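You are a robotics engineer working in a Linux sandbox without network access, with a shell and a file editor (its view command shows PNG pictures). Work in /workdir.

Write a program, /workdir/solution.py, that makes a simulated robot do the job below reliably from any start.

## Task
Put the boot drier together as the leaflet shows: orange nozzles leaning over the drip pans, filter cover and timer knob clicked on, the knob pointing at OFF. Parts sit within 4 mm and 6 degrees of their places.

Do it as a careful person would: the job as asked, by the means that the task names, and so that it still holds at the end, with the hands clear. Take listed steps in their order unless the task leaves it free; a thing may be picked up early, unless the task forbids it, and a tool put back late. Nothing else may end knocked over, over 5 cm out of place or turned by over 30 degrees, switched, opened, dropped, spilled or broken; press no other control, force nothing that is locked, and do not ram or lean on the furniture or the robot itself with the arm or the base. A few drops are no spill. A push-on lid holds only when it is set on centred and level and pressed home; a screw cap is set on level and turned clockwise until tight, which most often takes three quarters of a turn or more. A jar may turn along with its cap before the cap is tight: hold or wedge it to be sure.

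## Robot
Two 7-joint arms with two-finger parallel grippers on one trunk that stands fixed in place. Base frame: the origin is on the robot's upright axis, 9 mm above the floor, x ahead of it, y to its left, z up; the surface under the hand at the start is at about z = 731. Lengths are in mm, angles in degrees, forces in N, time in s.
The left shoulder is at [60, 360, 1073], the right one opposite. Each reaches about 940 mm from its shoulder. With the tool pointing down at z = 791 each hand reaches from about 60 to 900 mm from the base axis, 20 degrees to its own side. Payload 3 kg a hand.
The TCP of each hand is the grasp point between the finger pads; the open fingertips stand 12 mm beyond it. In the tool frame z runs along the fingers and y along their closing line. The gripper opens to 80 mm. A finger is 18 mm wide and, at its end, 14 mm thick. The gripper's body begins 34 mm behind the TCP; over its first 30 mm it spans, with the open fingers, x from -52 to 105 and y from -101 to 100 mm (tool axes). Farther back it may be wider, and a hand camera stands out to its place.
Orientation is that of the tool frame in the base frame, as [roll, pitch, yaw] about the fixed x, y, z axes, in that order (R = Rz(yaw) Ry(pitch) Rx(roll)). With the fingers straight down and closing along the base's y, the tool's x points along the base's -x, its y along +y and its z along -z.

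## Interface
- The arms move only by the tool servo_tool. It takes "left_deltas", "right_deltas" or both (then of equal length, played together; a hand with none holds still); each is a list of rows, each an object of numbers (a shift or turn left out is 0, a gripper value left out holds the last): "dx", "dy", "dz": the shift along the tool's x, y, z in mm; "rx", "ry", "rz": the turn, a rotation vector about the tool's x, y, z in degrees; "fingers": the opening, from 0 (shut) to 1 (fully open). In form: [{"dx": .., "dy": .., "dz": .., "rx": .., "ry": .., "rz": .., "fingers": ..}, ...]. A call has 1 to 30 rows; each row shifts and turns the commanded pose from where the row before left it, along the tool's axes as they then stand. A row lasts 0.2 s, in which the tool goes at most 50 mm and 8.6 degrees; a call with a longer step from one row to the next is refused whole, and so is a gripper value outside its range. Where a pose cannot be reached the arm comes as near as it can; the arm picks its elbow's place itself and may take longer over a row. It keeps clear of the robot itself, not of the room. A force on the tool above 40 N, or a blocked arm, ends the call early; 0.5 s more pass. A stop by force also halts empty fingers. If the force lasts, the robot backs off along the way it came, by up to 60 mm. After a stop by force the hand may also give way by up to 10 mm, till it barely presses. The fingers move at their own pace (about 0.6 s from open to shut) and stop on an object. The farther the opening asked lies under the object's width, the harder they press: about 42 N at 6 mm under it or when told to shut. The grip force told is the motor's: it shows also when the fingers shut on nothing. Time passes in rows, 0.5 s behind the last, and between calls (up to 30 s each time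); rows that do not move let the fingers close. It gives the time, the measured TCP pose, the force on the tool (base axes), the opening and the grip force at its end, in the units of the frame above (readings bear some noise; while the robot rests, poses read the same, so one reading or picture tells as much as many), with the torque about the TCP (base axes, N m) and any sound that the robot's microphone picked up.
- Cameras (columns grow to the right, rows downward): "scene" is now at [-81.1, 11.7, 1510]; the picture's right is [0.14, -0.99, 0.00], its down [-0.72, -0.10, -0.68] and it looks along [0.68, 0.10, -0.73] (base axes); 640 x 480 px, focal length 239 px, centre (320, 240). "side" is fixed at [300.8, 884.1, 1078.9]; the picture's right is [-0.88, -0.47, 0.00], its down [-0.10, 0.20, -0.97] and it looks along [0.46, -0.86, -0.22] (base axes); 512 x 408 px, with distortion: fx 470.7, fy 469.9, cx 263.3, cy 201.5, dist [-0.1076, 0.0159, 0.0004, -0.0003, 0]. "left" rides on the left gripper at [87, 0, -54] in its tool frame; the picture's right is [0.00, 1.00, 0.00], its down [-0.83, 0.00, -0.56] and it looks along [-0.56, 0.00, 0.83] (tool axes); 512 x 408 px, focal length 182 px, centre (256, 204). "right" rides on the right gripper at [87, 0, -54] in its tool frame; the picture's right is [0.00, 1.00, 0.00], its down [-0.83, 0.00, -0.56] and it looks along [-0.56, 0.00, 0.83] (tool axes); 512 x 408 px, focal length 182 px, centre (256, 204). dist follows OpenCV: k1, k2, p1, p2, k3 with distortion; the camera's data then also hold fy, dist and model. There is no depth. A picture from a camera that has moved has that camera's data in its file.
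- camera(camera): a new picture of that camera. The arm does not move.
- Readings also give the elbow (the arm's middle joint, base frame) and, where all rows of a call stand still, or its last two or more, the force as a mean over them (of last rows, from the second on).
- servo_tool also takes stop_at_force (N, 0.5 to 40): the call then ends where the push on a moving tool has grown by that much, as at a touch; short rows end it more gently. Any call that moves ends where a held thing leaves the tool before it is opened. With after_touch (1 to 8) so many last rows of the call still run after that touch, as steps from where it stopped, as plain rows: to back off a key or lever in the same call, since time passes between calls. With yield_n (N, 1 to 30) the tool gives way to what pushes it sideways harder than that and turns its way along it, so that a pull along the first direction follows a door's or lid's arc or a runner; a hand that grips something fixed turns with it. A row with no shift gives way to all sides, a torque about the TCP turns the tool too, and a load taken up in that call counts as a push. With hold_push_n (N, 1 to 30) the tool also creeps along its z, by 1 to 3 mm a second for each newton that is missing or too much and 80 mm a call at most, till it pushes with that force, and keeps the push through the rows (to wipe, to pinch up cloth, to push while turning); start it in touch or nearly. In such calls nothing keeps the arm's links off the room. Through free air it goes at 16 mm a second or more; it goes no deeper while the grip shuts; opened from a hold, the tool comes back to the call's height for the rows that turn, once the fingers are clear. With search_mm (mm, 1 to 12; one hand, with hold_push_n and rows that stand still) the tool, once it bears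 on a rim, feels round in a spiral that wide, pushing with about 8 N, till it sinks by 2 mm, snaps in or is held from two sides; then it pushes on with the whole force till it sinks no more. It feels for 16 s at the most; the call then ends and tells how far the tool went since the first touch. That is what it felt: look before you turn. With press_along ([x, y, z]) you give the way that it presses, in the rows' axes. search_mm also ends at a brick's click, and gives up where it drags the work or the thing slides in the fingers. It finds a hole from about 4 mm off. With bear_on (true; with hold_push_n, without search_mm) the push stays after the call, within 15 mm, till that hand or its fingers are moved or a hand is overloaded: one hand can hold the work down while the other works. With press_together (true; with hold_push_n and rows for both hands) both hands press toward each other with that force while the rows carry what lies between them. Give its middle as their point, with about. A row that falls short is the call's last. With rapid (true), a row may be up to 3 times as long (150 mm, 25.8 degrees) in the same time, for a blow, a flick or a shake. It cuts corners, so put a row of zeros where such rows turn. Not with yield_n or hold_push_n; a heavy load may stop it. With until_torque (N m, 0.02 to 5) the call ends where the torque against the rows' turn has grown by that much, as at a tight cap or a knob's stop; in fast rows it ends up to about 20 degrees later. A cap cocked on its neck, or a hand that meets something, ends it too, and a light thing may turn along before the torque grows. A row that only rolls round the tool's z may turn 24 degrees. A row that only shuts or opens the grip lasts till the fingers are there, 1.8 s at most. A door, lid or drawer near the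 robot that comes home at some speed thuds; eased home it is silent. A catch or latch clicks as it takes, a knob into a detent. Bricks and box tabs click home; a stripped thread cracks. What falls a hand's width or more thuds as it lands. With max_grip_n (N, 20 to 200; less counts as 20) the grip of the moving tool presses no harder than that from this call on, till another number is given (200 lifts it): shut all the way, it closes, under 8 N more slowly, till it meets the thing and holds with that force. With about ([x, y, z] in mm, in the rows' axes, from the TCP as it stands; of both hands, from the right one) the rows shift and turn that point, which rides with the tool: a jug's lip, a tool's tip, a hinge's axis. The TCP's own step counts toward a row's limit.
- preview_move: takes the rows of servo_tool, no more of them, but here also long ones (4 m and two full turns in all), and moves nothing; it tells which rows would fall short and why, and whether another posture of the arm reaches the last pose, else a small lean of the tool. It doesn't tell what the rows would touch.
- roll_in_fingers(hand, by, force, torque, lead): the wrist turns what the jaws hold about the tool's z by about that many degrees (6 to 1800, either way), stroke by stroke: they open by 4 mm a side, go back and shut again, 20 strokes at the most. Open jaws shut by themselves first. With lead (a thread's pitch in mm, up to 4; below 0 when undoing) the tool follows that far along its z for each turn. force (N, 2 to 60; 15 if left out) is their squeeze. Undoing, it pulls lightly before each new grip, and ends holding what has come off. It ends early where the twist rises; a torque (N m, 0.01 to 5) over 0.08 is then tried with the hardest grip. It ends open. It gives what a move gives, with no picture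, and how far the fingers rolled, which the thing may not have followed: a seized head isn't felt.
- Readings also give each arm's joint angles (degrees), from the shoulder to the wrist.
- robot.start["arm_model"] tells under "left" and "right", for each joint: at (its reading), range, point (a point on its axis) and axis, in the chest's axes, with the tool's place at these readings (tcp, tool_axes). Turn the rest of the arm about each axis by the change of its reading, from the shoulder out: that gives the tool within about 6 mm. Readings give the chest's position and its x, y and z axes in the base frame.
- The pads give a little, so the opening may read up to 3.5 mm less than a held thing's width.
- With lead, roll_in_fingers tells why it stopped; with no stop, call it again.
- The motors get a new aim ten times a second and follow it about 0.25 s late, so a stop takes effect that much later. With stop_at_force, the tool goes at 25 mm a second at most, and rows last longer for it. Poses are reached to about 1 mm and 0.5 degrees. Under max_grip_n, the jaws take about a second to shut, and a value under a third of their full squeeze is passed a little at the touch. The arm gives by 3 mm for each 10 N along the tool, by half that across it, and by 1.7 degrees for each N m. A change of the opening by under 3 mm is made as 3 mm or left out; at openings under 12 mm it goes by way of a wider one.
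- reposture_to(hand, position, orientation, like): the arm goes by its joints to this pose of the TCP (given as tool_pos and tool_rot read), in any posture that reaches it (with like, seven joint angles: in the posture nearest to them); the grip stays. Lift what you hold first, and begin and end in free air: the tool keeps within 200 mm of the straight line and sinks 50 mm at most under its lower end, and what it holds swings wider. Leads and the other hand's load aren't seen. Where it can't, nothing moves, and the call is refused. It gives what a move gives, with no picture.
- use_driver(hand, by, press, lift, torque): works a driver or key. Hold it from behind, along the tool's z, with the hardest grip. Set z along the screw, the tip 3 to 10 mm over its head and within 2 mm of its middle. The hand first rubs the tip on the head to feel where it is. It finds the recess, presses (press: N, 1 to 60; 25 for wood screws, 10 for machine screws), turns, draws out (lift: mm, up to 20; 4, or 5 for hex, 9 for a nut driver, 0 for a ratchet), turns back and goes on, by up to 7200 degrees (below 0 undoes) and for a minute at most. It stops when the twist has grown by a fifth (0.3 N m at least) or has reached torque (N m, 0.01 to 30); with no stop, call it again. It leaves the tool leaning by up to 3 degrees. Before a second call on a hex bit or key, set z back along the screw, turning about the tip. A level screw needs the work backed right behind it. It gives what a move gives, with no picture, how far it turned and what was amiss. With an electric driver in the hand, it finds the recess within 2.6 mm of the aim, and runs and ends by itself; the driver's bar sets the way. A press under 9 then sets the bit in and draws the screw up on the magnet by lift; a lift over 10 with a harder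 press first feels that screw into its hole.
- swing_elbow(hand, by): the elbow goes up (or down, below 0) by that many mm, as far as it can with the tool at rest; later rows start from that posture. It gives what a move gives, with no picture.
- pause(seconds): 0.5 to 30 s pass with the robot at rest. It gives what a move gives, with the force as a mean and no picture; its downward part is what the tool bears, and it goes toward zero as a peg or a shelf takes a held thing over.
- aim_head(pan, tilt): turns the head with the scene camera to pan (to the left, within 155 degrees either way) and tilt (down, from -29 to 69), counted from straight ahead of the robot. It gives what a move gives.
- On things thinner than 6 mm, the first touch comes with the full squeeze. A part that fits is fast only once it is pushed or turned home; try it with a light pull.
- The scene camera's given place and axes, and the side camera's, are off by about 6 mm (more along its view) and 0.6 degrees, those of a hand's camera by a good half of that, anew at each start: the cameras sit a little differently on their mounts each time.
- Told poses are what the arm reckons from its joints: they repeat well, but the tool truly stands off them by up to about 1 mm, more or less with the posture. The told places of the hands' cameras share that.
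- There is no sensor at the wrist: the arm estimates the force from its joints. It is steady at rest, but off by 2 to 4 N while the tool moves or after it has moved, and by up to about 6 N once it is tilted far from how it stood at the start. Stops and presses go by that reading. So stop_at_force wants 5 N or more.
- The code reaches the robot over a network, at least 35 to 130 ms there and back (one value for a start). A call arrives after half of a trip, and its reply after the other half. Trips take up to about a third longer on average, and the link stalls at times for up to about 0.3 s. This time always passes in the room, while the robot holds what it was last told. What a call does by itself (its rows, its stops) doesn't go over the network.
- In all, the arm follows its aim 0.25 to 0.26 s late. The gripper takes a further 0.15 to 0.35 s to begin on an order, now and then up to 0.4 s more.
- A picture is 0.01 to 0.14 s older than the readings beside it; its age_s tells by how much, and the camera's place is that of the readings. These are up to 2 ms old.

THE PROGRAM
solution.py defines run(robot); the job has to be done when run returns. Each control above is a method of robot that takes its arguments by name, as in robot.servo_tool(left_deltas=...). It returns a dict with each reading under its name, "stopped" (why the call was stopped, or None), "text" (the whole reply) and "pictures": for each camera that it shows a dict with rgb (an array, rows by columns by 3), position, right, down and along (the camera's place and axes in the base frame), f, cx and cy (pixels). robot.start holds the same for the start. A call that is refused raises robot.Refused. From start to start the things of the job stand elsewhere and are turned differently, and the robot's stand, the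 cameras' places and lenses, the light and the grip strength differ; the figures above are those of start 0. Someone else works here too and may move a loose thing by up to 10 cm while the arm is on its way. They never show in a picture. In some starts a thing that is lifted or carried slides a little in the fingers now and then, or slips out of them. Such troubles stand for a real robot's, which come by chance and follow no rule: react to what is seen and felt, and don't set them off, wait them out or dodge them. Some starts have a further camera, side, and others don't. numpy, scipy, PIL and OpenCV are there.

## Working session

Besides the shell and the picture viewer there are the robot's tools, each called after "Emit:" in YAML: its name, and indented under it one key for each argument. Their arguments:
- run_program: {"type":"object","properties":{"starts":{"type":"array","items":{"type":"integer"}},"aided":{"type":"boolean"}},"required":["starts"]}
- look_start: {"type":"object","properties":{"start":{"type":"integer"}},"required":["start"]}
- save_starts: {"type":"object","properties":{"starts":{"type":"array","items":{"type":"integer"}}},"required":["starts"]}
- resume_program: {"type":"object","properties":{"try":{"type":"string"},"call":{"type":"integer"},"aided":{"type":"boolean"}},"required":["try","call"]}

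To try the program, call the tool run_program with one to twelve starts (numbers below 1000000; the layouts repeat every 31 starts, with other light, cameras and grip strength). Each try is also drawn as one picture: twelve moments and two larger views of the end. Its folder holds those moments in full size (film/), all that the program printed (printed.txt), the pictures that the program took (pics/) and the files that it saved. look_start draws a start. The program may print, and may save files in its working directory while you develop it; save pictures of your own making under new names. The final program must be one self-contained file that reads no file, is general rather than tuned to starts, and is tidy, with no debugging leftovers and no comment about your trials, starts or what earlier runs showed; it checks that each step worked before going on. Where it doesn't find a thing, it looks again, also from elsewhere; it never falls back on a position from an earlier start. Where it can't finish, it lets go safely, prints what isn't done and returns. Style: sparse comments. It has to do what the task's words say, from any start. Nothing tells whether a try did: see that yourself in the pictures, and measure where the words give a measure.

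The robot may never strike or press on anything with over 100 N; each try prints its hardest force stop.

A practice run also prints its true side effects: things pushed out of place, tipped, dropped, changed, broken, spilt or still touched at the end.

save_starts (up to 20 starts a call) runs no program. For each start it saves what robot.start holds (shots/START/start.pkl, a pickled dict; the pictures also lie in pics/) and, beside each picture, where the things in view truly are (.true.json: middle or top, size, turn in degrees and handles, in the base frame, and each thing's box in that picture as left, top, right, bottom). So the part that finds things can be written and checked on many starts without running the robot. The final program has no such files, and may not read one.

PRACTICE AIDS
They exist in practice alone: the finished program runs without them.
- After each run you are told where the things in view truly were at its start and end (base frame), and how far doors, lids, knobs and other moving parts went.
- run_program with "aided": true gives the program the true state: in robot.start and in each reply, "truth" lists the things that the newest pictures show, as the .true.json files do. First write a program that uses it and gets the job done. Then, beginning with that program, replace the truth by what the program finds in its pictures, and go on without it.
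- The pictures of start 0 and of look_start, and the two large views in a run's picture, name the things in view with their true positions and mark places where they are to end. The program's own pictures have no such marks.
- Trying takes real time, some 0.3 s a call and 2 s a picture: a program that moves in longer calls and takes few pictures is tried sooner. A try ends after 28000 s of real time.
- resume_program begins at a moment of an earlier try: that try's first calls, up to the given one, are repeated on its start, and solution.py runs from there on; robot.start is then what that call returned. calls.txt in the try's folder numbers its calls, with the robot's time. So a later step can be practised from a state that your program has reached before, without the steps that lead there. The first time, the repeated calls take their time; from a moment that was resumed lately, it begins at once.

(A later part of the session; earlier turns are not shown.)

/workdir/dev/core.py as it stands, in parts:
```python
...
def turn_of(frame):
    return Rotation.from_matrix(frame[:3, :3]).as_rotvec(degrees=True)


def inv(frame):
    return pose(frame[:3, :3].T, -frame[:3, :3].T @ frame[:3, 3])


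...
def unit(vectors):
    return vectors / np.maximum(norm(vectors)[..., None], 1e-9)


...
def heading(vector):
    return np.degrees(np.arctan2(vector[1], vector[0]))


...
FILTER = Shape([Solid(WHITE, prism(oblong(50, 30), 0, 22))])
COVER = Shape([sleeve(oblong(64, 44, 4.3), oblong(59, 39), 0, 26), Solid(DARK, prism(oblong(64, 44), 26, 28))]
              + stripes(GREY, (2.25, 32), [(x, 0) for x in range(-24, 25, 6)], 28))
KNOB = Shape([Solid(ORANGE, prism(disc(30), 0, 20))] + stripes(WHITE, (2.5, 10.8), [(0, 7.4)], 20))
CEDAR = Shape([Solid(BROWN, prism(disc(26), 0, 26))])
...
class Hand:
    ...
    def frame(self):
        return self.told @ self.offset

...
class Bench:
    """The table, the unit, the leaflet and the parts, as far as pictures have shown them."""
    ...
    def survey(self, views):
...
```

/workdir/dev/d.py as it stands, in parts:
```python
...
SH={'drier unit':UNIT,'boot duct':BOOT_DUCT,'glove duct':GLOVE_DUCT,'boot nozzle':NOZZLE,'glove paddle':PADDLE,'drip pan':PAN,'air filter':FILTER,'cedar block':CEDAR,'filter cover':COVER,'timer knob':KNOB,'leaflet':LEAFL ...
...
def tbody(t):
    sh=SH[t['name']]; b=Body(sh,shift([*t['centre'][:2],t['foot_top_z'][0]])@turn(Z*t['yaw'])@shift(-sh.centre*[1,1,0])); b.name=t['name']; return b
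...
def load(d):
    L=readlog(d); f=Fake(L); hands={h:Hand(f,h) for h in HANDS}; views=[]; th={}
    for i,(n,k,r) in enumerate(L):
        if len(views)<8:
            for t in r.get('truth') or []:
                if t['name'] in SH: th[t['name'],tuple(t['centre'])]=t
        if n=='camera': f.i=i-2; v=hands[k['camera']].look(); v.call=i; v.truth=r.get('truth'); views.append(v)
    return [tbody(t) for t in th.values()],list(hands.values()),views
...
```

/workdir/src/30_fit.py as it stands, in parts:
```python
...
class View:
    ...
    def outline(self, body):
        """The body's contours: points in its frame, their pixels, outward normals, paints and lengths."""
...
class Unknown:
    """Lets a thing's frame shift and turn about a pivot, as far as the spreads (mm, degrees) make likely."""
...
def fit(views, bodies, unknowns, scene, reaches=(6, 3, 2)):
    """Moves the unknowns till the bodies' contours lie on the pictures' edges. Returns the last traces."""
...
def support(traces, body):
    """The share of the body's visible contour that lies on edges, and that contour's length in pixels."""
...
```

```bash
cd /workdir && cat dev/build.sh dev/tap.py dev/x_seat.py dev/d.py dev/t12.py dev/mont.py
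```

```text
#!/bin/bash
# build.sh [extra files...] : core -> dev/core.py ; core+extras -> solution.py
cd /workdir; cat src/[0-9]*.py > dev/core.py
cat dev/core.py "$@" > solution.py

import pickle as _pickle, time as _time
class Tap:
    """dev only: records every call"""
    def __init__(s, robot):
        s.r=robot; s.start=robot.start; s.Refused=robot.Refused; s.log=[('start',{},dict(robot.start))]; s.truth=robot.start.get('truth'); s.f=open('log.txt','w')
    def __getattr__(s, name):
        def call(**kw):
            r=getattr(s.r,name)(**kw); s.log.append((name,kw,dict(r)))
            if r.get('truth'): s.truth=r['truth']
            return r
        return call
    def note(s,*a): print(len(s.log)-1,*a,file=s.f,flush=True)
    def save(s):
        out=[]
        for n,k,r in s.log:
            r=dict(r); r['pictures']={c:dict(p,rgb=cv2.imencode('.png',p['rgb'])[1]) for c,p in r.get('pictures',{}).items()}; out.append((n,k,r))
        _pickle.dump(out,open('log.pkl','wb'))
def observe(R,B,hand,loose=False):
    view=hand.look()
    near=[p for p in B.parts if norm(p.centre-view.camera[:3,3])<350]
    U=[Unknown(view,(1.5,1.5,2,.2,.2,.2)),Unknown(B.unit,(1,1,.01,.01,.01,.5))]
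    for p in near:
        U.append(Unknown(p,(1.5,1.5,.1,.1,.1,3)) if p.parent is None else Unknown(p,(.5,.5,.2,.2,.2,1)) if p.parent is B.unit else Unknown(p,(1,1,.7,.7,1,1.5),(0,0,0)))
    tr=fit([view],[B.unit]+near,U,B.bodies,(5,3,2,1.5))
    hand.offset=inv(hand.told)@view.frame
    R.note('  see',U[0].change.round(2),'unit %.2f %d'%support(tr,B.unit),U[1].change[[0,1,5]].round(2),*[('held',u.change.round(2),'%.2f %d'%support(tr,u.thing)) for u in U[2:] if u.thing.parent is hand],[(p.kind.name,'%.2f %d'%support(tr,p)) for p in near if support(tr,p)[0]<.55 and support(tr,p)[1]>25])
    return view
def travel(B,hand,goal,load=None):
    start=hand.frame; others=[b for b in B.bodies if b is not load]
    for z in np.r_[np.arange(max(start[2,3],goal[2,3]),B.height+380,20),B.height+380]:
        way=[shift((z-f[2,3])*Z)@f for f in(start,goal)]; P=np.array(hand.path(*way,step=20))
        c=clearances(hand,P,hand.opening,others,B.height,30.).min()
        if load: c=min(c,distances(spread(P,apply(load.frame,load.shape.skin[1])).reshape(-1,3),others,30).min()+10)
        if c>=25: break
    hand.go(*way,goal,step=30)
def run(robot):
  R=robot=Tap(robot); np.set_printoptions(suppress=True,linewidth=200)
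  try:
    hands=[Hand(robot,h) for h in HANDS]; views=[]
    for h in hands: h.go(h.rest)
    for h in hands:
        for x,y,spin,pitch in [(580,400,-20,-20),(600,110,0,-20),(840,190,-165,-20),(800,400,-90,-10)]:
            h.go(pointing((x,y*h.side,h.shoulder[2]-20),spin*h.side,pitch)); views.append(h.look())
        h.go(h.rest)
    B=Bench(740); B.survey(views); last=None
    for k in KINDS:
        seats=list(k.seats)
        while seats:
            c=[]
            for h in hands:
                cs=[grasp_costs(h,k,B.unit.frame@x,B.bodies,B.height) for x in seats]
                for p in [p for p in B.parts if p.kind is k and p.seat is None]:
                    cp=grasp_costs(h,k,p.frame,[b for b in B.bodies if b is not p],B.height)
                    for i,x in enumerate(cs):
                        t=cp.min(0)+x.min(0); g=t.argmin(); c.append((t[g],h,p,i,g,cp[:,g].argmin(),x[:,g].argmin()))
            q,h,p,i,g,tp,ts=min(c,key=first); seat=seats.pop(i)
            if q==np.inf: R.note('no plan',k.name); continue
            if last and last is not h: travel(B,last,last.rest)
            last=h; G=k.twins[tp]@k.grasps[g]; w=k.widths[g]
            R.note(k.name,h.name,'cost %.1f'%q,'w',w,'pitch',round(np.degrees(np.arcsin(-G[2,0]))),G[:3,3].round(1))
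            travel(B,h,shift(50*Z)@p.frame@G); h.grip(80); v=observe(R,B,h)
            if k.shape is KNOB: f=p.frame; find_mark([v],p); R.note('  mark',turn_of(inv(f)@p.frame))
            h.grip(loose_opening(w)); ok=h.go(shift(35*Z)@p.frame@G,p.frame@G,step=10,stop_at_force=8); h.grip(0)
            R.note('  grip',ok,h.opening,h.read('grasp_force'),h.read('ft_force'))
            p.attach(h); p.frame=p.frame@k.twins[tp]@inv(k.twins[ts])
            h.go(shift(25*Z)@h.frame,step=10); observe(R,B,h)
            def goal(up):
                f=B.unit.frame@seat
                if k.base:
                    b=min([x for x in B.parts if x.shape is k.base and x.seat is not None],key=lambda x:norm(x.seat[:2,3]-seat[:2,3])); f=b.world@inv(b.seat)@seat
                return shift(up*Z)@f@inv(p.frame)
            def state(): d=p.world@inv(goal(0)@p.frame); return (p.world-goal(0)@p.frame)[:3,3].round(1),h.read('ft_force'),h.reply['stopped'],[l for l in h.reply['text'].split('\n') if 'sound' in l or 'click' in l or 'search' in l or 'touch' in l]
            travel(B,h,goal(k.depth+45),p); observe(R,B,h)
            h.go(goal(k.depth+8),step=10); observe(R,B,h)
            h.go(goal(k.depth+3),goal(-3),step=3,stop_at_force=7); R.note('  down',*state())
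            down=(h.frame[:3,:3].T@-Z).tolist()
            if state()[0][2]>k.depth*.6:
                h.send([{}]*3,hold_push_n=8,search_mm=3,press_along=down); R.note('  SEARCH',*state())
                h.go(shift(-(state()[0][2]+3)*Z)@h.frame,step=3,stop_at_force=7); R.note('  down',*state())
            if k.clicks:
                for f in(15,28): h.send([{}]*8,hold_push_n=f,press_along=down); R.note('  press',*state())
            h.grip(loose_opening(w)); p.parent=B.unit; p.frame=p.seat=seat
            h.go(shift(50*Z)@h.frame,step=10); observe(R,B,h); R.note('  seated',(p.frame-seat)[:3,3].round(1),turn_of(p.frame).round(1))
    travel(B,last,last.rest)
  finally: robot.save()
import sys; sys.path.insert(0,'/workdir/dev')
from core import *
import core
from util import tile
import pickle,time,glob,types
np.set_printoptions(precision=2,suppress=True,linewidth=190)
SH={'drier unit':UNIT,'boot duct':BOOT_DUCT,'glove duct':GLOVE_DUCT,'boot nozzle':NOZZLE,'glove paddle':PADDLE,'drip pan':PAN,'air filter':FILTER,'cedar block':CEDAR,'filter cover':COVER,'timer knob':KNOB,'leaflet':LEAFLET}
NM={id(v):k for k,v in SH.items()}
def tbody(t):
    sh=SH[t['name']]; b=Body(sh,shift([*t['centre'][:2],t['foot_top_z'][0]])@turn(Z*t['yaw'])@shift(-sh.centre*[1,1,0])); b.name=t['name']; return b
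def readlog(d):
    L=pickle.load(open(d+'/log.pkl','rb'))
    for n,k,r in L:
        for p in r['pictures'].values(): p['rgb']=cv2.imdecode(p['rgb'],1)
    return L
class Fake:
    Refused=type('Refused',(Exception,),{})
    def __init__(s,L): s.L=L; s.start=L[0][2]; s.i=0
    def __getattr__(s,name):
        def call(**kw):
            s.i+=1
            assert s.L[s.i][0]==name,(s.i,name,s.L[s.i][0])
            return s.L[s.i][2]
        return call
def load(d):
    L=readlog(d); f=Fake(L); hands={h:Hand(f,h) for h in HANDS}; views=[]; th={}
    for i,(n,k,r) in enumerate(L):
        if len(views)<8:
            for t in r.get('truth') or []:
                if t['name'] in SH: th[t['name'],tuple(t['centre'])]=t
        if n=='camera': f.i=i-2; v=hands[k['camera']].look(); v.call=i; v.truth=r.get('truth'); views.append(v)
    return [tbody(t) for t in th.values()],list(hands.values()),views
def draw(view,bodies,scene,k=3,crop=None,pad=8):
    im=cv2.resize(np.clip(view.rgb[:,:,::-1],0,255).astype(np.uint8),None,fx=k,fy=k,interpolation=cv2.INTER_CUBIC)
    for b in bodies:
        pts,px,n,_,_=view.outline(b)
        if not len(px): continue
        vis=view.cast(px,scene)[0]>norm(apply(view.seen(b),pts))-3
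        for q in px[vis]: cv2.circle(im,tuple(((q+.5)*k*16-8).astype(int)),14,(0,255,0),-1,cv2.LINE_AA,4)
    if crop is not None:
        px=view.pixels(apply(view.seen(crop),crop.shape.corners)); a=np.maximum(px.min(0)-pad,0)*k; b=(px.max(0)+pad)*k
        im=im[int(a[1]):int(b[1]),int(a[0]):int(b[0])]
    return im[::-1,::-1].copy()
from d import *
import lay
def leaflets():
    out={}
    for s in range(31):
        for t in lay.truth(s):
            if t['name']=='leaflet': out[s]=t
        for d in glob.glob(f'runs/*_start{s}/log.pkl'):
            if '006' in d or '004' in d or '002' in d or s in out: continue
            for n,k,r in pickle.load(open(d,'rb')):
                for t in r.get('truth') or []:
                    if t['name']=='leaflet': out[s]=t
    return out
LF=leaflets()
def truebench(s):
    st=pickle.load(open(f'shots/{s}/start.pkl','rb')); hands=[Hand(types.SimpleNamespace(start=st),h) for h in HANDS]
    T=[tbody(t) for t in lay.truth(s) if t['name'] in SH and t['name']!='leaflet']; B=Bench(T[0].frame[2,3]); B.leaflet=tbody(LF[s]) if s in LF else None
    B.unit=[b for b in T if b.shape is UNIT][0]; B.parts=[Part(k,b.frame) for k in KINDS for b in T if b.shape is k.shape]
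    B.ground=block(range(380,1000,20),range(-420,600,20),[0])[:,:2]
    return B,hands
if __name__=='__main__':
  for s in range(31):
    B,hands=truebench(s); t0=time.time(); line=[]
    for k in KINDS:
        seats=list(k.seats)
        while seats:
            c=[]; loose=[p for p in B.parts if p.kind is k and p.seat is None]; bp=bs=np.inf
            for h in hands:
                cs=[grasp_costs(h,k,B.unit.frame@x,B.bodies,B.height).min(0) for x in seats]
                for p in loose:
                    cp=grasp_costs(h,k,p.frame,[b for b in B.bodies if b is not p],B.height).min(0); bp=min(bp,cp.min())
                    for i,x in enumerate(cs): c.append((min((cp+x).min(),1000+min(cp.min(),500)+min(x.min(),500)),p,i)); bs=min(bs,x.min())
            q,p,i=min(c,key=first); p.seat=p.frame=seats.pop(i); p.parent=B.unit
            line.append('%3d'%q if q<1000 else ' '+('P' if bp==np.inf else '-')+('S' if bs==np.inf else '-'))
    print('%2d'%s,*line,'%.1f'%(time.time()-t0))
import sys,cv2,numpy as np
# mont.py out scale cols flip files...
out,sc,cols,flip=sys.argv[1],float(sys.argv[2]),int(sys.argv[3]),int(sys.argv[4])
ims=[]
for f in sys.argv[5:]:
    crop=None
    if ':' in f: f,c=f.split(':'); crop=list(map(int,c.split(',')))
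    i=cv2.imread(f)
    if crop: i=i[crop[1]:crop[3],crop[0]:crop[2]]
    if flip: i=i[::-1,::-1]
    i=cv2.resize(i,None,fx=sc,fy=sc,interpolation=cv2.INTER_CUBIC if sc>1 else cv2.INTER_AREA)
    cv2.putText(i,f.split('/')[-1],(3,12),0,0.4,(0,0,255),1); ims.append(i)
H=max(i.shape[0] for i in ims);W=max(i.shape[1] for i in ims)
ims=[np.pad(i,((0,H-i.shape[0]),(0,W-i.shape[1]),(0,0))) for i in ims]
while len(ims)%cols: ims.append(ims[0]*0)
cv2.imwrite(out,np.vstack([np.hstack(ims[i:i+cols]) for i in range(0,len(ims),cols)]))
```

```bash
cd /workdir && export OMP_NUM_THREADS=1 && ls runs/010_start11 && cat > dev/t14.py <<'E'
from d import *
L=pickle.load(open('runs/010_start11/log.pkl','rb'))
print(L[-1][2].keys()); print(L[-1][2]['text'][:1500])
import collections,re
c=collections.Counter()
for i,(n,k,r) in enumerate(L):
    for key in r: c[key]+=1
    for key in r:
        if 'sound' in key and r[key]: print(i,n,key,r[key])
    if r['stopped']: print(i,n,'STOP',r['stopped'][:200],r['left_width'],r['right_width'])
print(c)
E
python dev/t14.py
```

```text
calls.txt
film
film.png
log.pkl
log.txt
pics
printed.txt
solution.py
dict_keys(['stopped', 'text', 'clock', 'left_tool_pos', 'left_tool_rot', 'left_ft_force', 'left_ft_torque', 'left_width', 'left_grasp_force', 'left_joint angles', 'left_elbow', 'right_tool_pos', 'right_tool_rot', 'right_ft_force', 'right_ft_torque', 'right_width', 'right_grasp_force', 'right_joint angles', 'right_elbow', "left joints allow a turn about the tool's z of", 'chest position', 'chest axes', 'head pan, tilt', 'truth', 'pictures'])
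clock: 580.4
left_tool_pos: [421.2, 601.1, 1075.8]
left_tool_rot: [-179.8, -0.1, 179.7]
left_ft_force: [1.8, 0.6, -0.1]
left_ft_torque: [-0.15, 0.04, 0.09]
left_width: 42.6
left_grasp_force: 0.2
left_joint angles: [-13.5, -20.8, -19.0, 138.7, -7.4, 61.5, -28.0]
left_elbow: [16.0, 377.0, 1395.9]
right_tool_pos: [419.4, -598.3, 1073.7]
right_tool_rot: [180.0, 0.4, 179.6]
right_ft_force: [1.2, 0.0, -2.3]
right_ft_torque: [-0.3, 0.16, -0.02]
right_width: 42.6
right_grasp_force: 0.0
right_joint angles: [-58.7, -22.2, 23.3, 139.8, 10.2, 60.8, -41.5]
right_elbow: [62.0, -301.1, 1394.1]
left joints allow a turn about the tool's z of: [220.0, -150.0]
chest position: [0.2, 0.1, 1072.9]
chest axes: [[1.0, 0.0001, 0.0], [-0.0001, 1.0, 0.0], [0.0, 0.0, 1.0]]
head pan, tilt: [0.1, 50.6]
45 servo_tool STOP stopped in row 8 (left hand): the force on the tool changed by as much as was asked; the commanded pose now lies on the row's line, as far along as the tool got 28.9 80.0
60 servo_tool STOP stopped in row 3 (left hand): the held thing left the tool; the commanded pose is now the measured one 0.0 80.0
66 servo_tool STOP stopped in row 9 (left hand): the force on the tool changed by as much as was asked; the commanded pose now lies on the row's line, as far along as the tool got 0.0 80.0
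68 servo_tool STOP stopped in row 3 (left hand): the force on the tool changed by as much as was asked; the commanded pose now lies on the row's line, as far along as the tool got 0.0 80.0
92 servo_tool STOP stopped in row 4 (right hand): the force on the tool changed by as much as was asked; the commanded pose now lies on the row's line, as far along as the tool got 55.9 28.9
93 servo_tool STOP stopped in row 3 (right hand): it sank and bears again, or is held from two sides; the commanded pose is now the measured one 55.9 28.9
94 servo_tool STOP stopped in row 3 (right hand): the force on the tool changed by as much as was asked; the commanded pose now lies on the row's line, as far along as the tool got 55.9 28.9
117 servo_tool STOP stopped in row 8 (right hand): the force on the tool changed by as much as was asked; the commanded pose now lies on the row's line, as far along as the tool got 55.9 25.0
140 servo_tool STOP stopped in row 6 (left hand): the force on the tool changed by as much as was asked; the commanded pose now lies on the row's line, as far along as the tool got 62.9 38.0
162 servo_tool STOP stopped in row 6 (right hand): the force on the tool changed by as much as was asked; the commanded pose now lies on the row's line, as far along as the tool got 75.9 63.2
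206 servo_tool STOP stopped in row 6 (right hand): the force on the tool changed by as much as was asked; the commanded pose now lies on the row's line, as far along as the tool got 42.0 26.0
207 servo_tool STOP stopped in row 3 (right hand): it sank and bears again, or is held from two sides; the commanded pose is now the measured one 42.0 26.0
208 servo_tool STOP stopped in row 2 (right hand): the force on the tool changed by as much as was asked; the commanded pose now lies on the row's line, as far along as the tool got 42.0 26.0
225 servo_tool STOP stopped in row 9 (left hand): the held thing left the tool; the commanded pose is now the measured one 0.0 38.0
275 servo_tool STOP stopped in row 5 (left hand): the force on the tool changed by as much as was asked; the commanded pose now lies on the row's line, as far along as the tool got 43.9 29.0
276 servo_tool STOP stopped in row 3 (left hand): it sank and bears again, or is held from two sides; the commanded pose is now the measured one 43.9 29.0
277 servo_tool STOP stopped in row 2 (left hand): the force on the tool changed by as much as was asked; the commanded pose now lies on the row's line, as far along as the tool got 43.9 29.0
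293 servo_tool STOP stopped in row 5 (right hand): the held thing left the tool; the commanded pose is now the measured one 56.0 0.0
342 servo_tool STOP stopped in row 10 (left hand): the force on the tool changed by as much as was asked; the commanded pose now lies on the row's line, as far along as the tool got 30.7 42.6
Counter({'stopped': 348, 'text': 348, 'truth': 348, 'pictures': 348, 'clock': 270, 'left_tool_pos': 270, 'left_tool_rot': 270, 'left_ft_force': 270, 'left_ft_torque': 270, 'left_width': 270, 'left_grasp_force': 270, 'left_joint angles': 270, 'left_elbow': 270, 'right_tool_pos': 270, 'right_tool_rot': 270, 'right_ft_force': 270, 'right_ft_torque': 270, 'right_width': 270, 'right_grasp_force': 270, 'right_joint angles': 270, 'right_elbow': 270, 'chest position': 270, 'chest axes': 270, 'head pan, tilt': 270, 'left_mean force': 142, 'right_mean force': 142, "right joints allow a turn about the tool's z of": 96, "left joints allow a turn about the tool's z of": 95, 'taken': 78, 'stopped in row 3 (left hand)': 3, 'stopped in row 3 (right hand)': 3, 'stopped in row 9 (left hand)': 2, 'the left tool went since the first touch': 2, 'the right tool went since the first touch': 2, 'heard': 2, 'stopped in row 6 (right hand)': 2, 'arm_model': 1, 'stopped in row 8 (left hand)': 1, 'stopped in row 4 (right hand)': 1, 'stopped in row 8 (right hand)': 1, 'stopped in row 6 (left hand)': 1, 'stopped in row 2 (right hand)': 1, 'stopped in row 5 (left hand)': 1, 'stopped in row 2 (left hand)': 1, 'stopped in row 5 (right hand)': 1, 'stopped in row 10 (left hand)': 1})
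```

View /workdir/runs/010_start11/film.png

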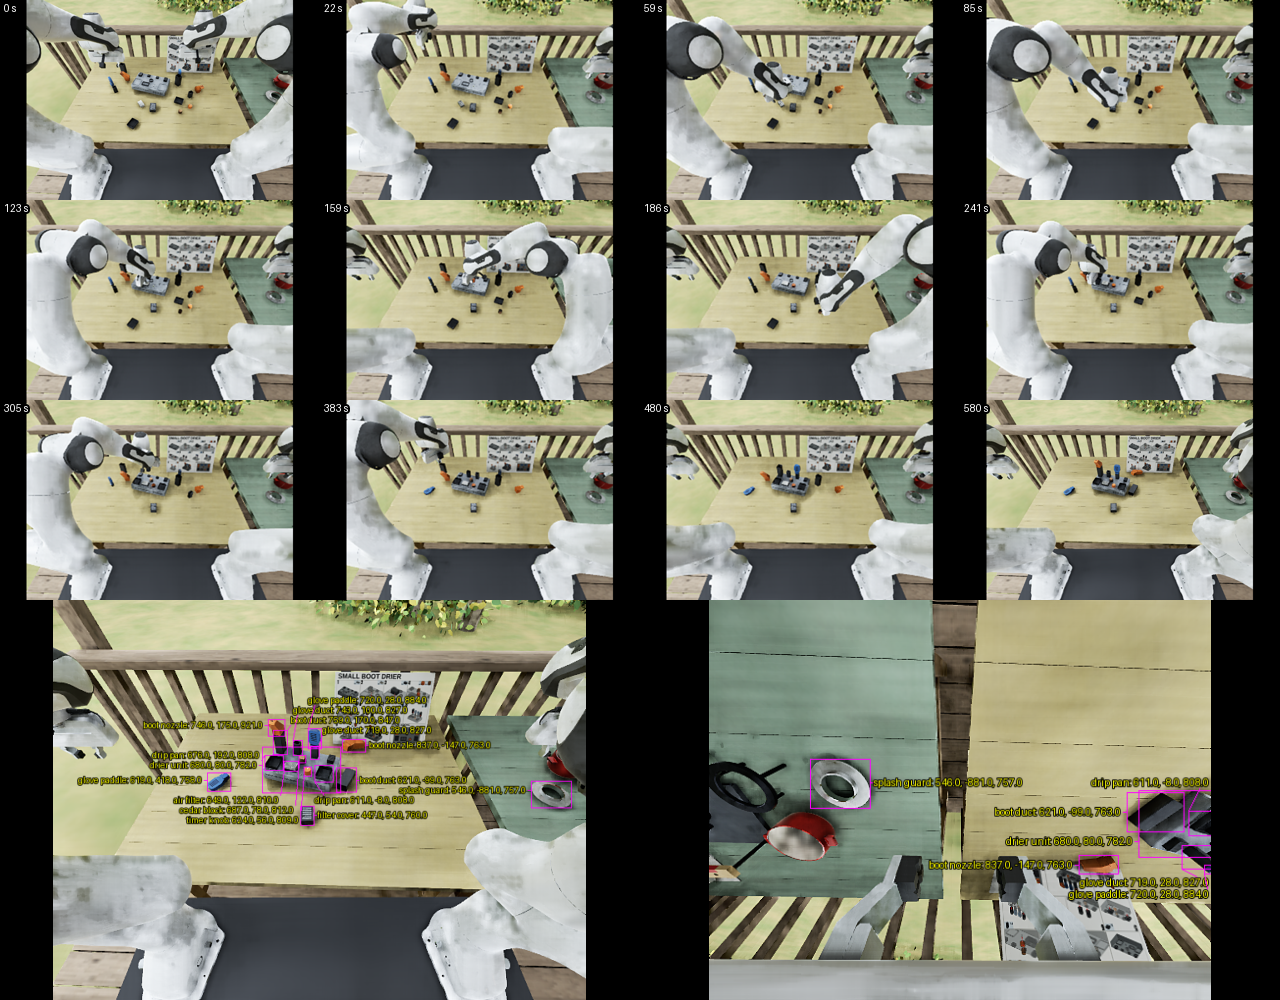

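```bash
cd /workdir && export OMP_NUM_THREADS=1 && cat > dev/t14.py <<'E'
from d import *
L=pickle.load(open('runs/010_start11/log.pkl','rb'))
for i,(n,k,r) in enumerate(L):
    if 'heard' in r: print(i,n,r['heard'],{a:b for a,b in k.items() if 'deltas' not in a})
    for key in r:
        if 'since the first' in key: print(i,key,r[key])
def show(a,b,h,name):
  for i in range(a,b):
    n,k,r=L[i]
    if n=='camera':
        print(i,'cam',[(t['centre'],t['yaw'],t['foot_top_z'],{x:t[x] for x in t if 'tilt' in x or 'lean' in x}) for t in r['truth'] if t['name']==name]); continue
    print(i,n[:5],len(k.get(h+'_deltas',[])),r['clock'],r[h+'_tool_pos'],r[h+'_tool_rot'],r[h+'_width'],r[h+'_grasp_force'],r[h+'_ft_force'])
show(54,62,'left','filter cover'); show(220,226,'left','glove paddle'); show(288,294,'right','boot duct'); show(89,101,'right','timer knob')
print([t for t in L[100][2]['truth'] if t['name']=='timer knob'])
print([t for t in L[-1][2]['truth']][:1])
E
python dev/t14.py
```

```text
67 the left tool went since the first touch [-3.1, 4.3, -0.1]
93 the right tool went since the first touch [-1.5, -2.9, -10.8]
96 servo_tool snap {'hold_push_n': 28, 'press_along': [0.020817894850691392, 0.00368372458233231, 0.9997764977369631]}
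207 the right tool went since the first touch [-0.7, -0.3, -15.0]
225 servo_tool thud, thud {}
276 the left tool went since the first touch [0.2, 1.4, -18.0]
54 servo 1 88.6 [449.0, 58.6, 814.2] [-179.9, -0.2, -3.3] 55.9 0.2 [0.6, -0.5, 0.0]
55 servo 6 91.2 [449.4, 58.3, 765.2] [-179.9, -0.2, -3.3] 55.9 0.1 [0.3, 1.1, 0.0]
56 servo 1 92.8 [449.3, 58.4, 765.2] [-179.9, -0.2, -3.3] 43.8 29.9 [0.3, 1.1, 0.0]
57 servo 3 94.0 [449.6, 58.1, 790.0] [-179.9, -0.2, -3.2] 43.8 29.8 [0.5, -0.8, -2.0]
58 pause 0 95.0 [449.5, 58.1, 789.8] [-179.9, -0.2, -3.3] 43.8 30.3 [0.3, -0.8, -2.0]
59 cam [([449.0, 58.0, 785.0], -3.0, [771.0, 799.0], {'tilt': 0})]
60 servo 15 96.3 [449.8, 58.9, 857.5] [179.9, -0.2, -3.2] 0.0 0.0 [1.1, -0.1, -1.6]
61 pause 0 97.3 [449.7, 58.9, 857.5] [179.9, -0.2, -3.3] 0.0 23.5 [1.0, -0.1, -1.5]
220 servo 6 376.9 [688.2, 409.8, 820.5] [179.7, 0.1, 38.5] 28.6 0.2 [1.8, 0.1, 0.1]
221 servo 1 378.0 [688.1, 409.8, 820.4] [179.7, 0.1, 39.0] 16.0 30.3 [2.6, -1.2, -0.1]
222 servo 3 379.2 [688.4, 410.5, 845.7] [179.7, 0.1, 39.0] 16.0 30.5 [-0.8, 0.4, 1.0]
223 pause 0 380.2 [688.4, 410.3, 845.8] [179.7, 0.1, 39.0] 16.0 29.9 [-1.3, 0.0, 1.0]
224 cam [([689.0, 411.0, 817.0], -141.0, [771.0, 863.0], {'tilt': 0}), ([780.0, -163.0, 792.0], -175.0, [746.0, 838.0], {'tilt': 0})]
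225 servo 17 382.7 [707.3, 301.8, 970.8] [-179.9, 0.0, 50.4] 0.0 23.2 [1.8, 0.5, -0.1]
288 servo 6 492.4 [700.3, -143.7, 827.7] [180.0, 14.7, 132.0] 56.0 0.0 [1.7, 0.9, -1.2]
289 servo 1 494.1 [700.2, -143.7, 827.7] [180.0, 14.7, 132.0] 43.9 30.4 [1.7, 0.8, -1.1]
290 servo 3 495.2 [699.8, -143.6, 853.2] [180.0, 14.7, 132.0] 43.9 29.9 [0.0, -0.1, -1.6]
291 pause 0 496.3 [699.9, -143.7, 853.1] [180.0, 14.7, 132.0] 43.9 29.9 [0.0, 0.0, -1.7]
292 cam [([759.0, 170.0, 847.0], -108.0, [799.0, 894.0], {'tilt': 0}), ([699.0, -144.0, 819.0], 132.0, [771.0, 867.0], {'tilt': 0})]
293 servo 23 498.0 [699.3, -137.0, 942.6] [-179.2, 13.2, 140.1] 0.0 19.0 [1.2, 0.0, -2.3]
89 servo 4 161.3 [624.8, 56.7, 835.2] [-179.8, 1.0, -122.0] 28.9 29.9 [0.1, 0.7, -1.1]
90 pause 0 162.4 [624.8, 56.8, 835.1] [-179.6, 0.5, -122.0] 28.9 29.6 [0.8, -0.8, -1.3]
91 cam [([625.0, 58.0, 825.0], -113.0, [815.0, 836.0], {'tilt': 1})]
92 servo 8 163.9 [625.3, 57.6, 831.0] [-179.4, 1.2, -122.0] 28.9 30.6 [1.0, 0.7, 0.2]
93 servo 3 167.9 [624.2, 54.9, 820.3] [-179.6, 1.5, -122.0] 28.9 30.1 [0.7, 0.8, 1.7]
94 servo 3 169.2 [624.3, 55.1, 820.4] [-179.6, 1.5, -122.0] 28.9 29.7 [0.0, 1.0, -0.2]
95 servo 8 171.3 [624.2, 55.3, 820.0] [-179.6, 1.6, -122.0] 28.9 30.5 [-5.9, -3.7, 14.8]
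96 servo 8 173.4 [623.9, 55.0, 818.9] [-179.7, 1.7, -122.0] 28.9 30.0 [-12.8, -9.6, 28.8]
97 servo 1 175.4 [623.8, 54.9, 818.9] [-179.9, 1.7, -122.0] 41.9 0.0 [1.4, 0.8, -0.7]
98 servo 5 177.0 [623.7, 55.9, 854.5] [-179.2, 1.6, -122.0] 41.9 0.0 [1.1, -1.4, -2.8]
99 pause 0 178.1 [623.6, 56.0, 854.2] [-179.2, 1.6, -122.0] 41.9 0.1 [0.7, -1.1, -2.2]
100 cam [([624.0, 56.0, 809.0], -113.0, [799.0, 819.0], {'tilt': 0})]
[{'name': 'timer knob', 'centre': [624.0, 56.0, 809.0], 'size': [30.0, 30.0, 20.0], 'yaw': -113.0, 'tilt': 0, 'foot_top_z': [799.0, 819.0]}]
[{'name': 'drier unit', 'centre': [680.0, 80.0, 782.0], 'size': [284.0, 164.0, 71.0], 'yaw': -108.0, 'tilt': 0, 'foot_top_z': [746.0, 817.0]}]
```

```bash
cd /workdir && awk '$1>=72 && $1<=101' runs/010_start11/log.txt | cut -c1-230; ls runs/010_start11/pics | sed -n 15,26p | tr '\n' ' '; python - <<'E'
import pickle,cv2,numpy as np
L=pickle.load(open('runs/010_start11/log.pkl','rb'))
ims=[]
for i in range(72,101):
    n,k,r=L[i]
    if n=='camera':
        im=cv2.imdecode(r['pictures'][k['camera']]['rgb'],1)[:,:,::-1]
        print(i,[(t['centre'],t['yaw']) for t in r['truth'] if t['name']=='timer knob'],L[i-1][2]['right_tool_pos'],L[i-1][2]['right_tool_rot'])
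        ims.append(cv2.resize(im[170:350,196:316][::-1,::-1],None,fx=2.6,fy=2.6,interpolation=cv2.INTER_CUBIC))
cv2.imwrite('pics/k.png',np.hstack(ims))
E
```

```text
74   see [-0.06 -0.17  0.26  0.17  0.19 -0.  ] unit 0.94 1153 [0.03 0.07 0.01] [('filter cover', '0.37 1133')]
74   seated [-0.1  0.4 -0.2] [-0.1  0.   1.6]
75 timer knob right cost 3.2 w 30 pitch 0 [ 0. -0. 19.]
79   see [-0.68  0.04 -1.01  0.09 -0.1   0.12] unit 0.11 146 [ 1.48 -0.45  0.48] []
79   mark [0. 0. 0.]
82   grip True 28.9 30.4 [-0.3  0.6 -0.9]
85   see [-0.52  0.25 -0.81 -0.03 -0.01 -0.  ] unit 0.00 57 [0. 0. 0.] ('held', array([ 0.83, -0.49, -0.1 , -0.08,  0.51,  0.1 ]), '0.88 80') []
88   see [-0.05 -1.23 -0.42  0.1   0.24  0.02] unit 0.93 1074 [-0.08 -0.06 -0.37] ('held', array([-0.12, -0.09, -0.06, -0.22,  0.21,  0.3 ]), '0.84 80') [('filter cover', '0.26 26')]
91   see [ 0.   -0.82  0.08  0.23  0.38 -0.02] unit 0.94 860 [-0.    0.37  0.02] ('held', array([ 0.13,  0.05, -0.08, -0.12,  0.28,  0.21]), '0.89 72') []
92   down [ 0.7  0.4 14.4] [1.  0.7 0.2] stopped in row 4 (right hand): the force on the tool changed by as much as was asked; the commanded pose now lies on the row's line, as far along as the tool got []
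93   SEARCH [-0.4 -2.2  3.7] [0.7 0.8 1.7] stopped in row 3 (right hand): it sank and bears again, or is held from two sides; the commanded pose is now the measured one ['the right tool went since the first touch: [-1.5, -2.9, -10
94   down [-0.3 -2.   3.8] [ 0.   1.  -0.2] stopped in row 3 (right hand): the force on the tool changed by as much as was asked; the commanded pose now lies on the row's line, as far along as the tool got []
95   press [-0.4 -1.7  3.4] [-5.9 -3.7 14.8] None []
96   press [-0.7 -2.   2.3] [-12.8  -9.6  28.8] None []
100   see [-0.12 -0.54 -0.44  0.11  0.21 -0.01] unit 0.93 1073 [-0.03  0.13 -0.1 ] [('filter cover', '0.50 378')]
100   seated [ 0.4  0.1 -0. ] [ 0.  -0.   0.4]
100 cedar block right cost 4.2 w 26 pitch 0 [ 0. -0. 29.]
018_left.json 018_left.png 023_right.json 023_right.png 026_right.json 026_right.png 030_right.json 030_right.png 034_right.json 034_right.png 040_left.json 040_left.png 74 [([460.0, -212.0, 756.0], -129.0)] [418.4, -597.9, 1074.8] [-179.9, -0.1, 179.8]
79 [([460.0, -212.0, 756.0], -129.0)] [458.5, -212.7, 815.4] [-180.0, -0.1, -137.4]
85 [([460.0, -213.0, 781.0], -129.0)] [460.1, -213.3, 790.3] [179.9, -0.1, -137.9]
88 [([625.0, 57.0, 863.0], -114.0)] [625.3, 55.6, 872.8] [179.8, 0.8, -122.0]
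91 [([625.0, 58.0, 825.0], -113.0)] [624.8, 56.8, 835.1] [-179.6, 0.5, -122.0]
100 [([624.0, 56.0, 809.0], -113.0)] [623.6, 56.0, 854.2] [-179.2, 1.6, -122.0]
```

View /workdir/pics/k.png

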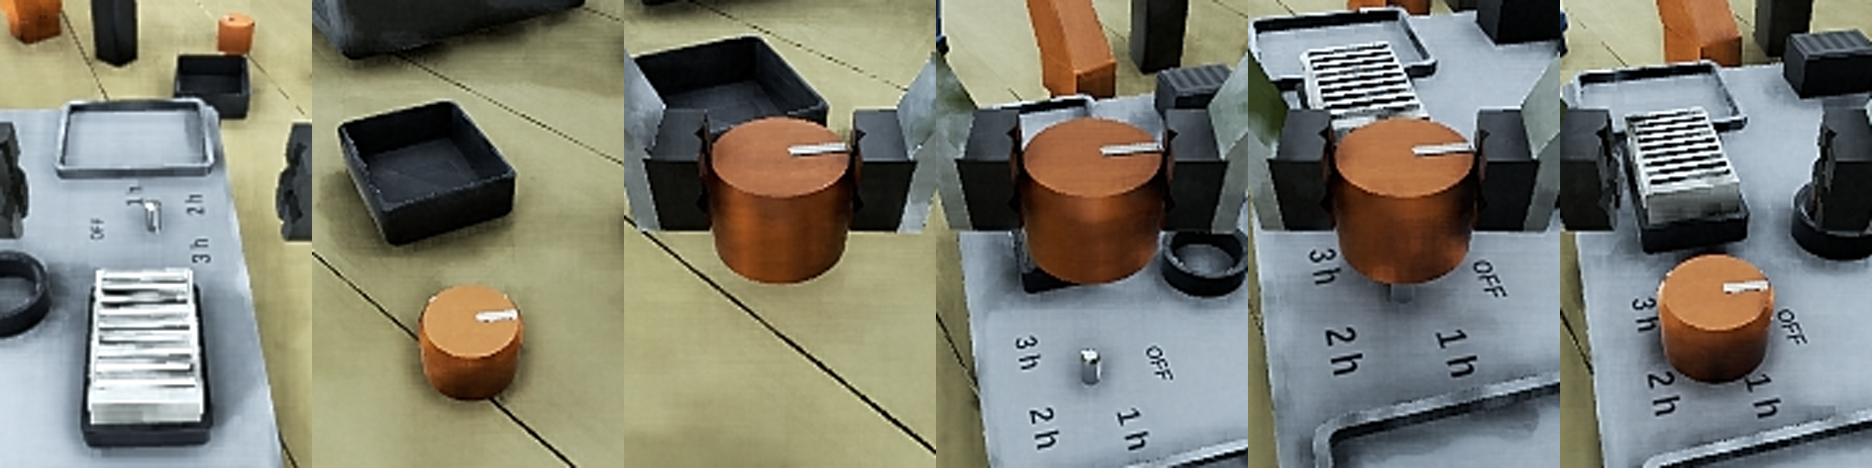

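```bash
cd /workdir && export OMP_NUM_THREADS=1 && cat > dev/t15.py <<'E'
from d import *
scene,hands,views=load('runs/010_start11')
B=Bench(740); B.survey(views[:8]); print('unit',B.unit.frame[:3,3],heading(B.unit.frame[:3,0]),B.height)
# unit-only traces with true parts as occluders
def truthscene(v,last={}):
    names={t['name'] for t in v.truth}
    return [tbody(t) for t in v.truth if t['name'] in SH and t['name'] not in('drier unit','leaflet') and t.get('tilt',0)<10]
TR=[];V=[]
for v in views[8:]:
    f0=v.frame; sc=truthscene(v)+[B.unit]
    tr=fit([v],[B.unit],[Unknown(v,(3,3,3,.6,.6,.6))],sc,(5,3,2,1.5)); s,n=support(tr,B.unit)
    if n>600 and s>.8:
        d=v.frame@inv(f0); print(v.call,v.hand.name[0],'%.2f %d'%(s,n),'spin %4d'%heading(-f0[:3,0]),'z %d'%f0[2,3],(v.frame-f0)[:3,3],turn_of(d),'tool',(inv(f0)@v.frame)[:3,3],turn_of(inv(f0)@v.frame))
        TR+=tr; V.append(v)
    v.frame=f0
E
python dev/t15.py
```

```text
unit [679.62  80.   744.95] -107.44602841049489 744.9470011959197
41 l 0.93 1555 spin -108 z 882 [0.02 0.06 0.01] [0.27 0.18 0.12] tool [ 0.06  0.   -0.01] [ 0.25  0.2  -0.13]
44 l 0.92 985 spin -108 z 845 [-0.15  0.48  0.02] [0.17 0.15 0.12] tool [ 0.41 -0.29 -0.04] [ 0.19  0.11 -0.13]
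49 l 0.94 1281 spin -107 z 878 [-0.12  0.4  -0.17] [0.19 0.12 0.13] tool [ 0.35 -0.24  0.15] [ 0.17  0.14 -0.14]
65 l 0.93 1240 spin -109 z 846 [-0.11  0.37 -0.03] [0.12 0.15 0.1 ] tool [ 0.31 -0.22  0.03] [ 0.18  0.07 -0.1 ]
74 l 0.94 1320 spin -108 z 868 [-0.15  0.51  0.15] [0.18 0.15 0.11] tool [ 0.44 -0.31 -0.15] [ 0.2   0.12 -0.1 ]
88 r 0.92 1135 spin   57 z 871 [-1.22 -0.02 -0.25] [0.14 0.35 0.02] tool [0.67 1.02 0.25] [-0.37  0.07 -0.01]
91 r 0.95 876 spin   57 z 833 [-1.65  0.07 -0.35] [ 0.17  0.16 -0.  ] tool [0.82 1.44 0.33] [-0.23 -0.06  0.  ]
100 r 0.90 1192 spin   58 z 853 [-1.36  0.1  -0.36] [0.15 0.24 0.09] tool [0.65 1.21 0.33] [-0.28  0.   -0.08]
113 r 0.90 1221 spin  117 z 885 [-1.4  -0.49 -0.8 ] [0.09 0.04 0.06] tool [-0.22  1.47  0.79] [ 0.   -0.1  -0.06]
116 r 0.88 952 spin  117 z 845 [-1.35 -0.2  -0.56] [-0.02 -0.03  0.03] tool [-0.44  1.29  0.57] [ 0.01  0.03 -0.03]
121 r 0.89 1131 spin  117 z 879 [-1.61 -0.51 -0.61] [ 0.07 -0.08  0.05] tool [-0.29  1.67  0.61] [ 0.11 -0.02 -0.05]
136 l 0.82 655 spin -107 z 870 [-1.27  0.92 -0.37] [ 0.12 -0.53  0.09] tool [ 0.5  -1.49  0.36] [-0.47  0.27 -0.08]
144 l 0.84 968 spin -107 z 875 [-0.18  0.72 -0.11] [ 0.22 -0.04  0.1 ] tool [ 0.63 -0.39  0.09] [ 0.03  0.22 -0.1 ]
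180 l 0.95 759 spin  -17 z 900 [-0.8  -0.7  -0.69] [ 0.13 -0.04  0.13] tool [ 0.71 -0.91  0.52] [-0.17  0.   -0.09]
183 l 0.90 853 spin  -17 z 864 [-0.8  -0.74 -0.89] [0.18 0.13 0.15] tool [ 0.75 -0.95  0.72] [-0.17  0.18 -0.11]
188 l 0.92 781 spin  -17 z 887 [-0.74 -0.78 -1.02] [0.22 0.22 0.13] tool [ 0.72 -0.96  0.86] [-0.18  0.28 -0.09]
202 r 0.89 1043 spin   72 z 902 [-1.63  0.33 -0.29] [ 0.12 -0.13  0.01] tool [0.18 1.66 0.29] [ 0.09 -0.15 -0.01]
205 r 0.87 1111 spin   72 z 865 [-1.37  0.28 -0.37] [ 0.11 -0.12 -0.  ] tool [0.14 1.4  0.37] [ 0.08 -0.14  0.  ]
212 r 0.87 962 spin   72 z 891 [-1.23  0.22 -0.66] [0.1  0.03 0.03] tool [0.17 1.25 0.65] [-0.06 -0.09 -0.03]
230 l 0.92 855 spin -106 z 934 [-0.42  0.56  0.01] [-0.02 -0.24  0.2 ] tool [ 0.42 -0.56 -0.  ] [-0.24  0.05 -0.21]
235 l 0.91 851 spin -107 z 958 [ 0.1  -0.15 -0.46] [0.17 0.   0.17] tool [-0.11  0.15  0.46] [ 0.05  0.16 -0.18]
249 r 0.91 733 spin   72 z 971 [-0.89  0.57 -0.66] [0.08 0.13 0.01] tool [-0.27  1.02  0.66] [-0.14 -0.04 -0.01]
252 r 0.90 874 spin   73 z 933 [-0.87 -0.28 -1.04] [0.24 0.21 0.07] tool [0.52 0.74 1.04] [-0.27 -0.17 -0.07]
257 r 0.88 853 spin   72 z 957 [-1.37  0.08 -0.79] [ 0.12  0.02 -0.02] tool [0.32 1.33 0.8 ] [-0.05 -0.11  0.02]
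316 r 0.92 786 spin  -17 z 1006 [-0.46  0.86 -0.65] [-0.07 -0.04  0.08] tool [0.71 0.68 0.65] [ 0.06 -0.06 -0.09]
319 r 0.92 909 spin  -18 z 969 [-0.    1.14 -0.63] [-0.04  0.08  0.06] tool [0.38 1.07 0.63] [ 0.06  0.06 -0.06]
324 r 0.93 872 spin  -18 z 991 [-0.19  1.48 -0.44] [-0.14  0.01  0.04] tool [0.65 1.34 0.44] [ 0.14 -0.03 -0.05]
338 l 0.92 721 spin  -18 z 1006 [-2.31 -0.64 -0.42] [ 0.13 -0.36  0.21] tool [ 1.99 -1.35  0.42] [-0.24 -0.3  -0.21]
341 l 0.93 847 spin  -18 z 969 [-1.94 -0.6  -0.18] [ 0.2  -0.32  0.21] tool [ 1.65 -1.19  0.18] [-0.29 -0.24 -0.21]
346 l 0.91 758 spin  -17 z 994 [-1.56 -0.64 -0.92] [ 0.1  -0.18  0.26] tool [ 1.29 -1.09  0.92] [-0.15 -0.14 -0.26]
```

```bash
cd /workdir && export OMP_NUM_THREADS=1 && cat > dev/t16.py <<'E'
from d import *
scene,hands,views=load('runs/010_start11')
B=Bench(740); B.survey(views[:8]); V={v.call:v for v in views}
ims=[]
for call,sh,h in [(85,KNOB,19),(110,CEDAR,29),(38,FILTER,25),(59,COVER,19)]:
    v=V[call]; t=[t for t in v.truth if SH.get(t['name']) is sh][0]; b=tbody(t); b.frame=inv(v.frame)@b.frame; b.parent=v.hand; print(t['name'],'truth',b.frame[:3,3])
    U=Unknown(b,(3,3,3,.1,1,3)); tr=fit([v],[b],[U],[b],(4,3,2,1.5)); print('  fit',b.frame[:3,3],U.change[3:],support(tr,b))
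    k=6; im=cv2.resize(np.clip(v.rgb[:,:,::-1],0,255).astype(np.uint8),None,fx=k,fy=k,interpolation=cv2.INTER_CUBIC)
    for bb in [b]+v.fingers:
      pts,px,n,_,_=v.outline(bb)
      for q in px: cv2.circle(im,tuple(((q+.5)*k).astype(int)),1,(0,255,0),-1)
    for q,w in zip(tr[0].found,tr[0].weight): cv2.circle(im,tuple(((q+.5)*k).astype(int)),2,(0,0,255),-1)
    ims.append(im[215*k:320*k,205*k:305*k][::-1,::-1])
cv2.imwrite('pics/k.png',np.vstack([np.hstack(ims[:2]),np.hstack(ims[2:])]))
E
python dev/t16.py
```

```text
timer knob truth [-0.43  1.24 18.37]
  fit [ 1.57 -0.1  17.53] [ 0.    0.28 -1.31] (np.float64(0.8797562032380611), np.float64(76.80775775618832))
cedar block truth [-1.37  2.48 29.95]
  fit [ 0.16  0.01 30.03] [-0.    0.08 -0.06] (np.float64(0.9851950402811027), np.float64(81.51237301791157))
air filter truth [ 1.05  0.03 27.85]
  fit [-0.16  0.05 30.26] [-0.    2.   -0.15] (np.float64(0.8607648556312918), np.float64(189.79230528854492))
filter cover truth [ 0.29 -0.32 18.3 ]
  fit [-0.42  0.1  19.49] [-0.   -0.1   0.12] (np.float64(0.8600857894935543), np.float64(1377.2070565591316))
```

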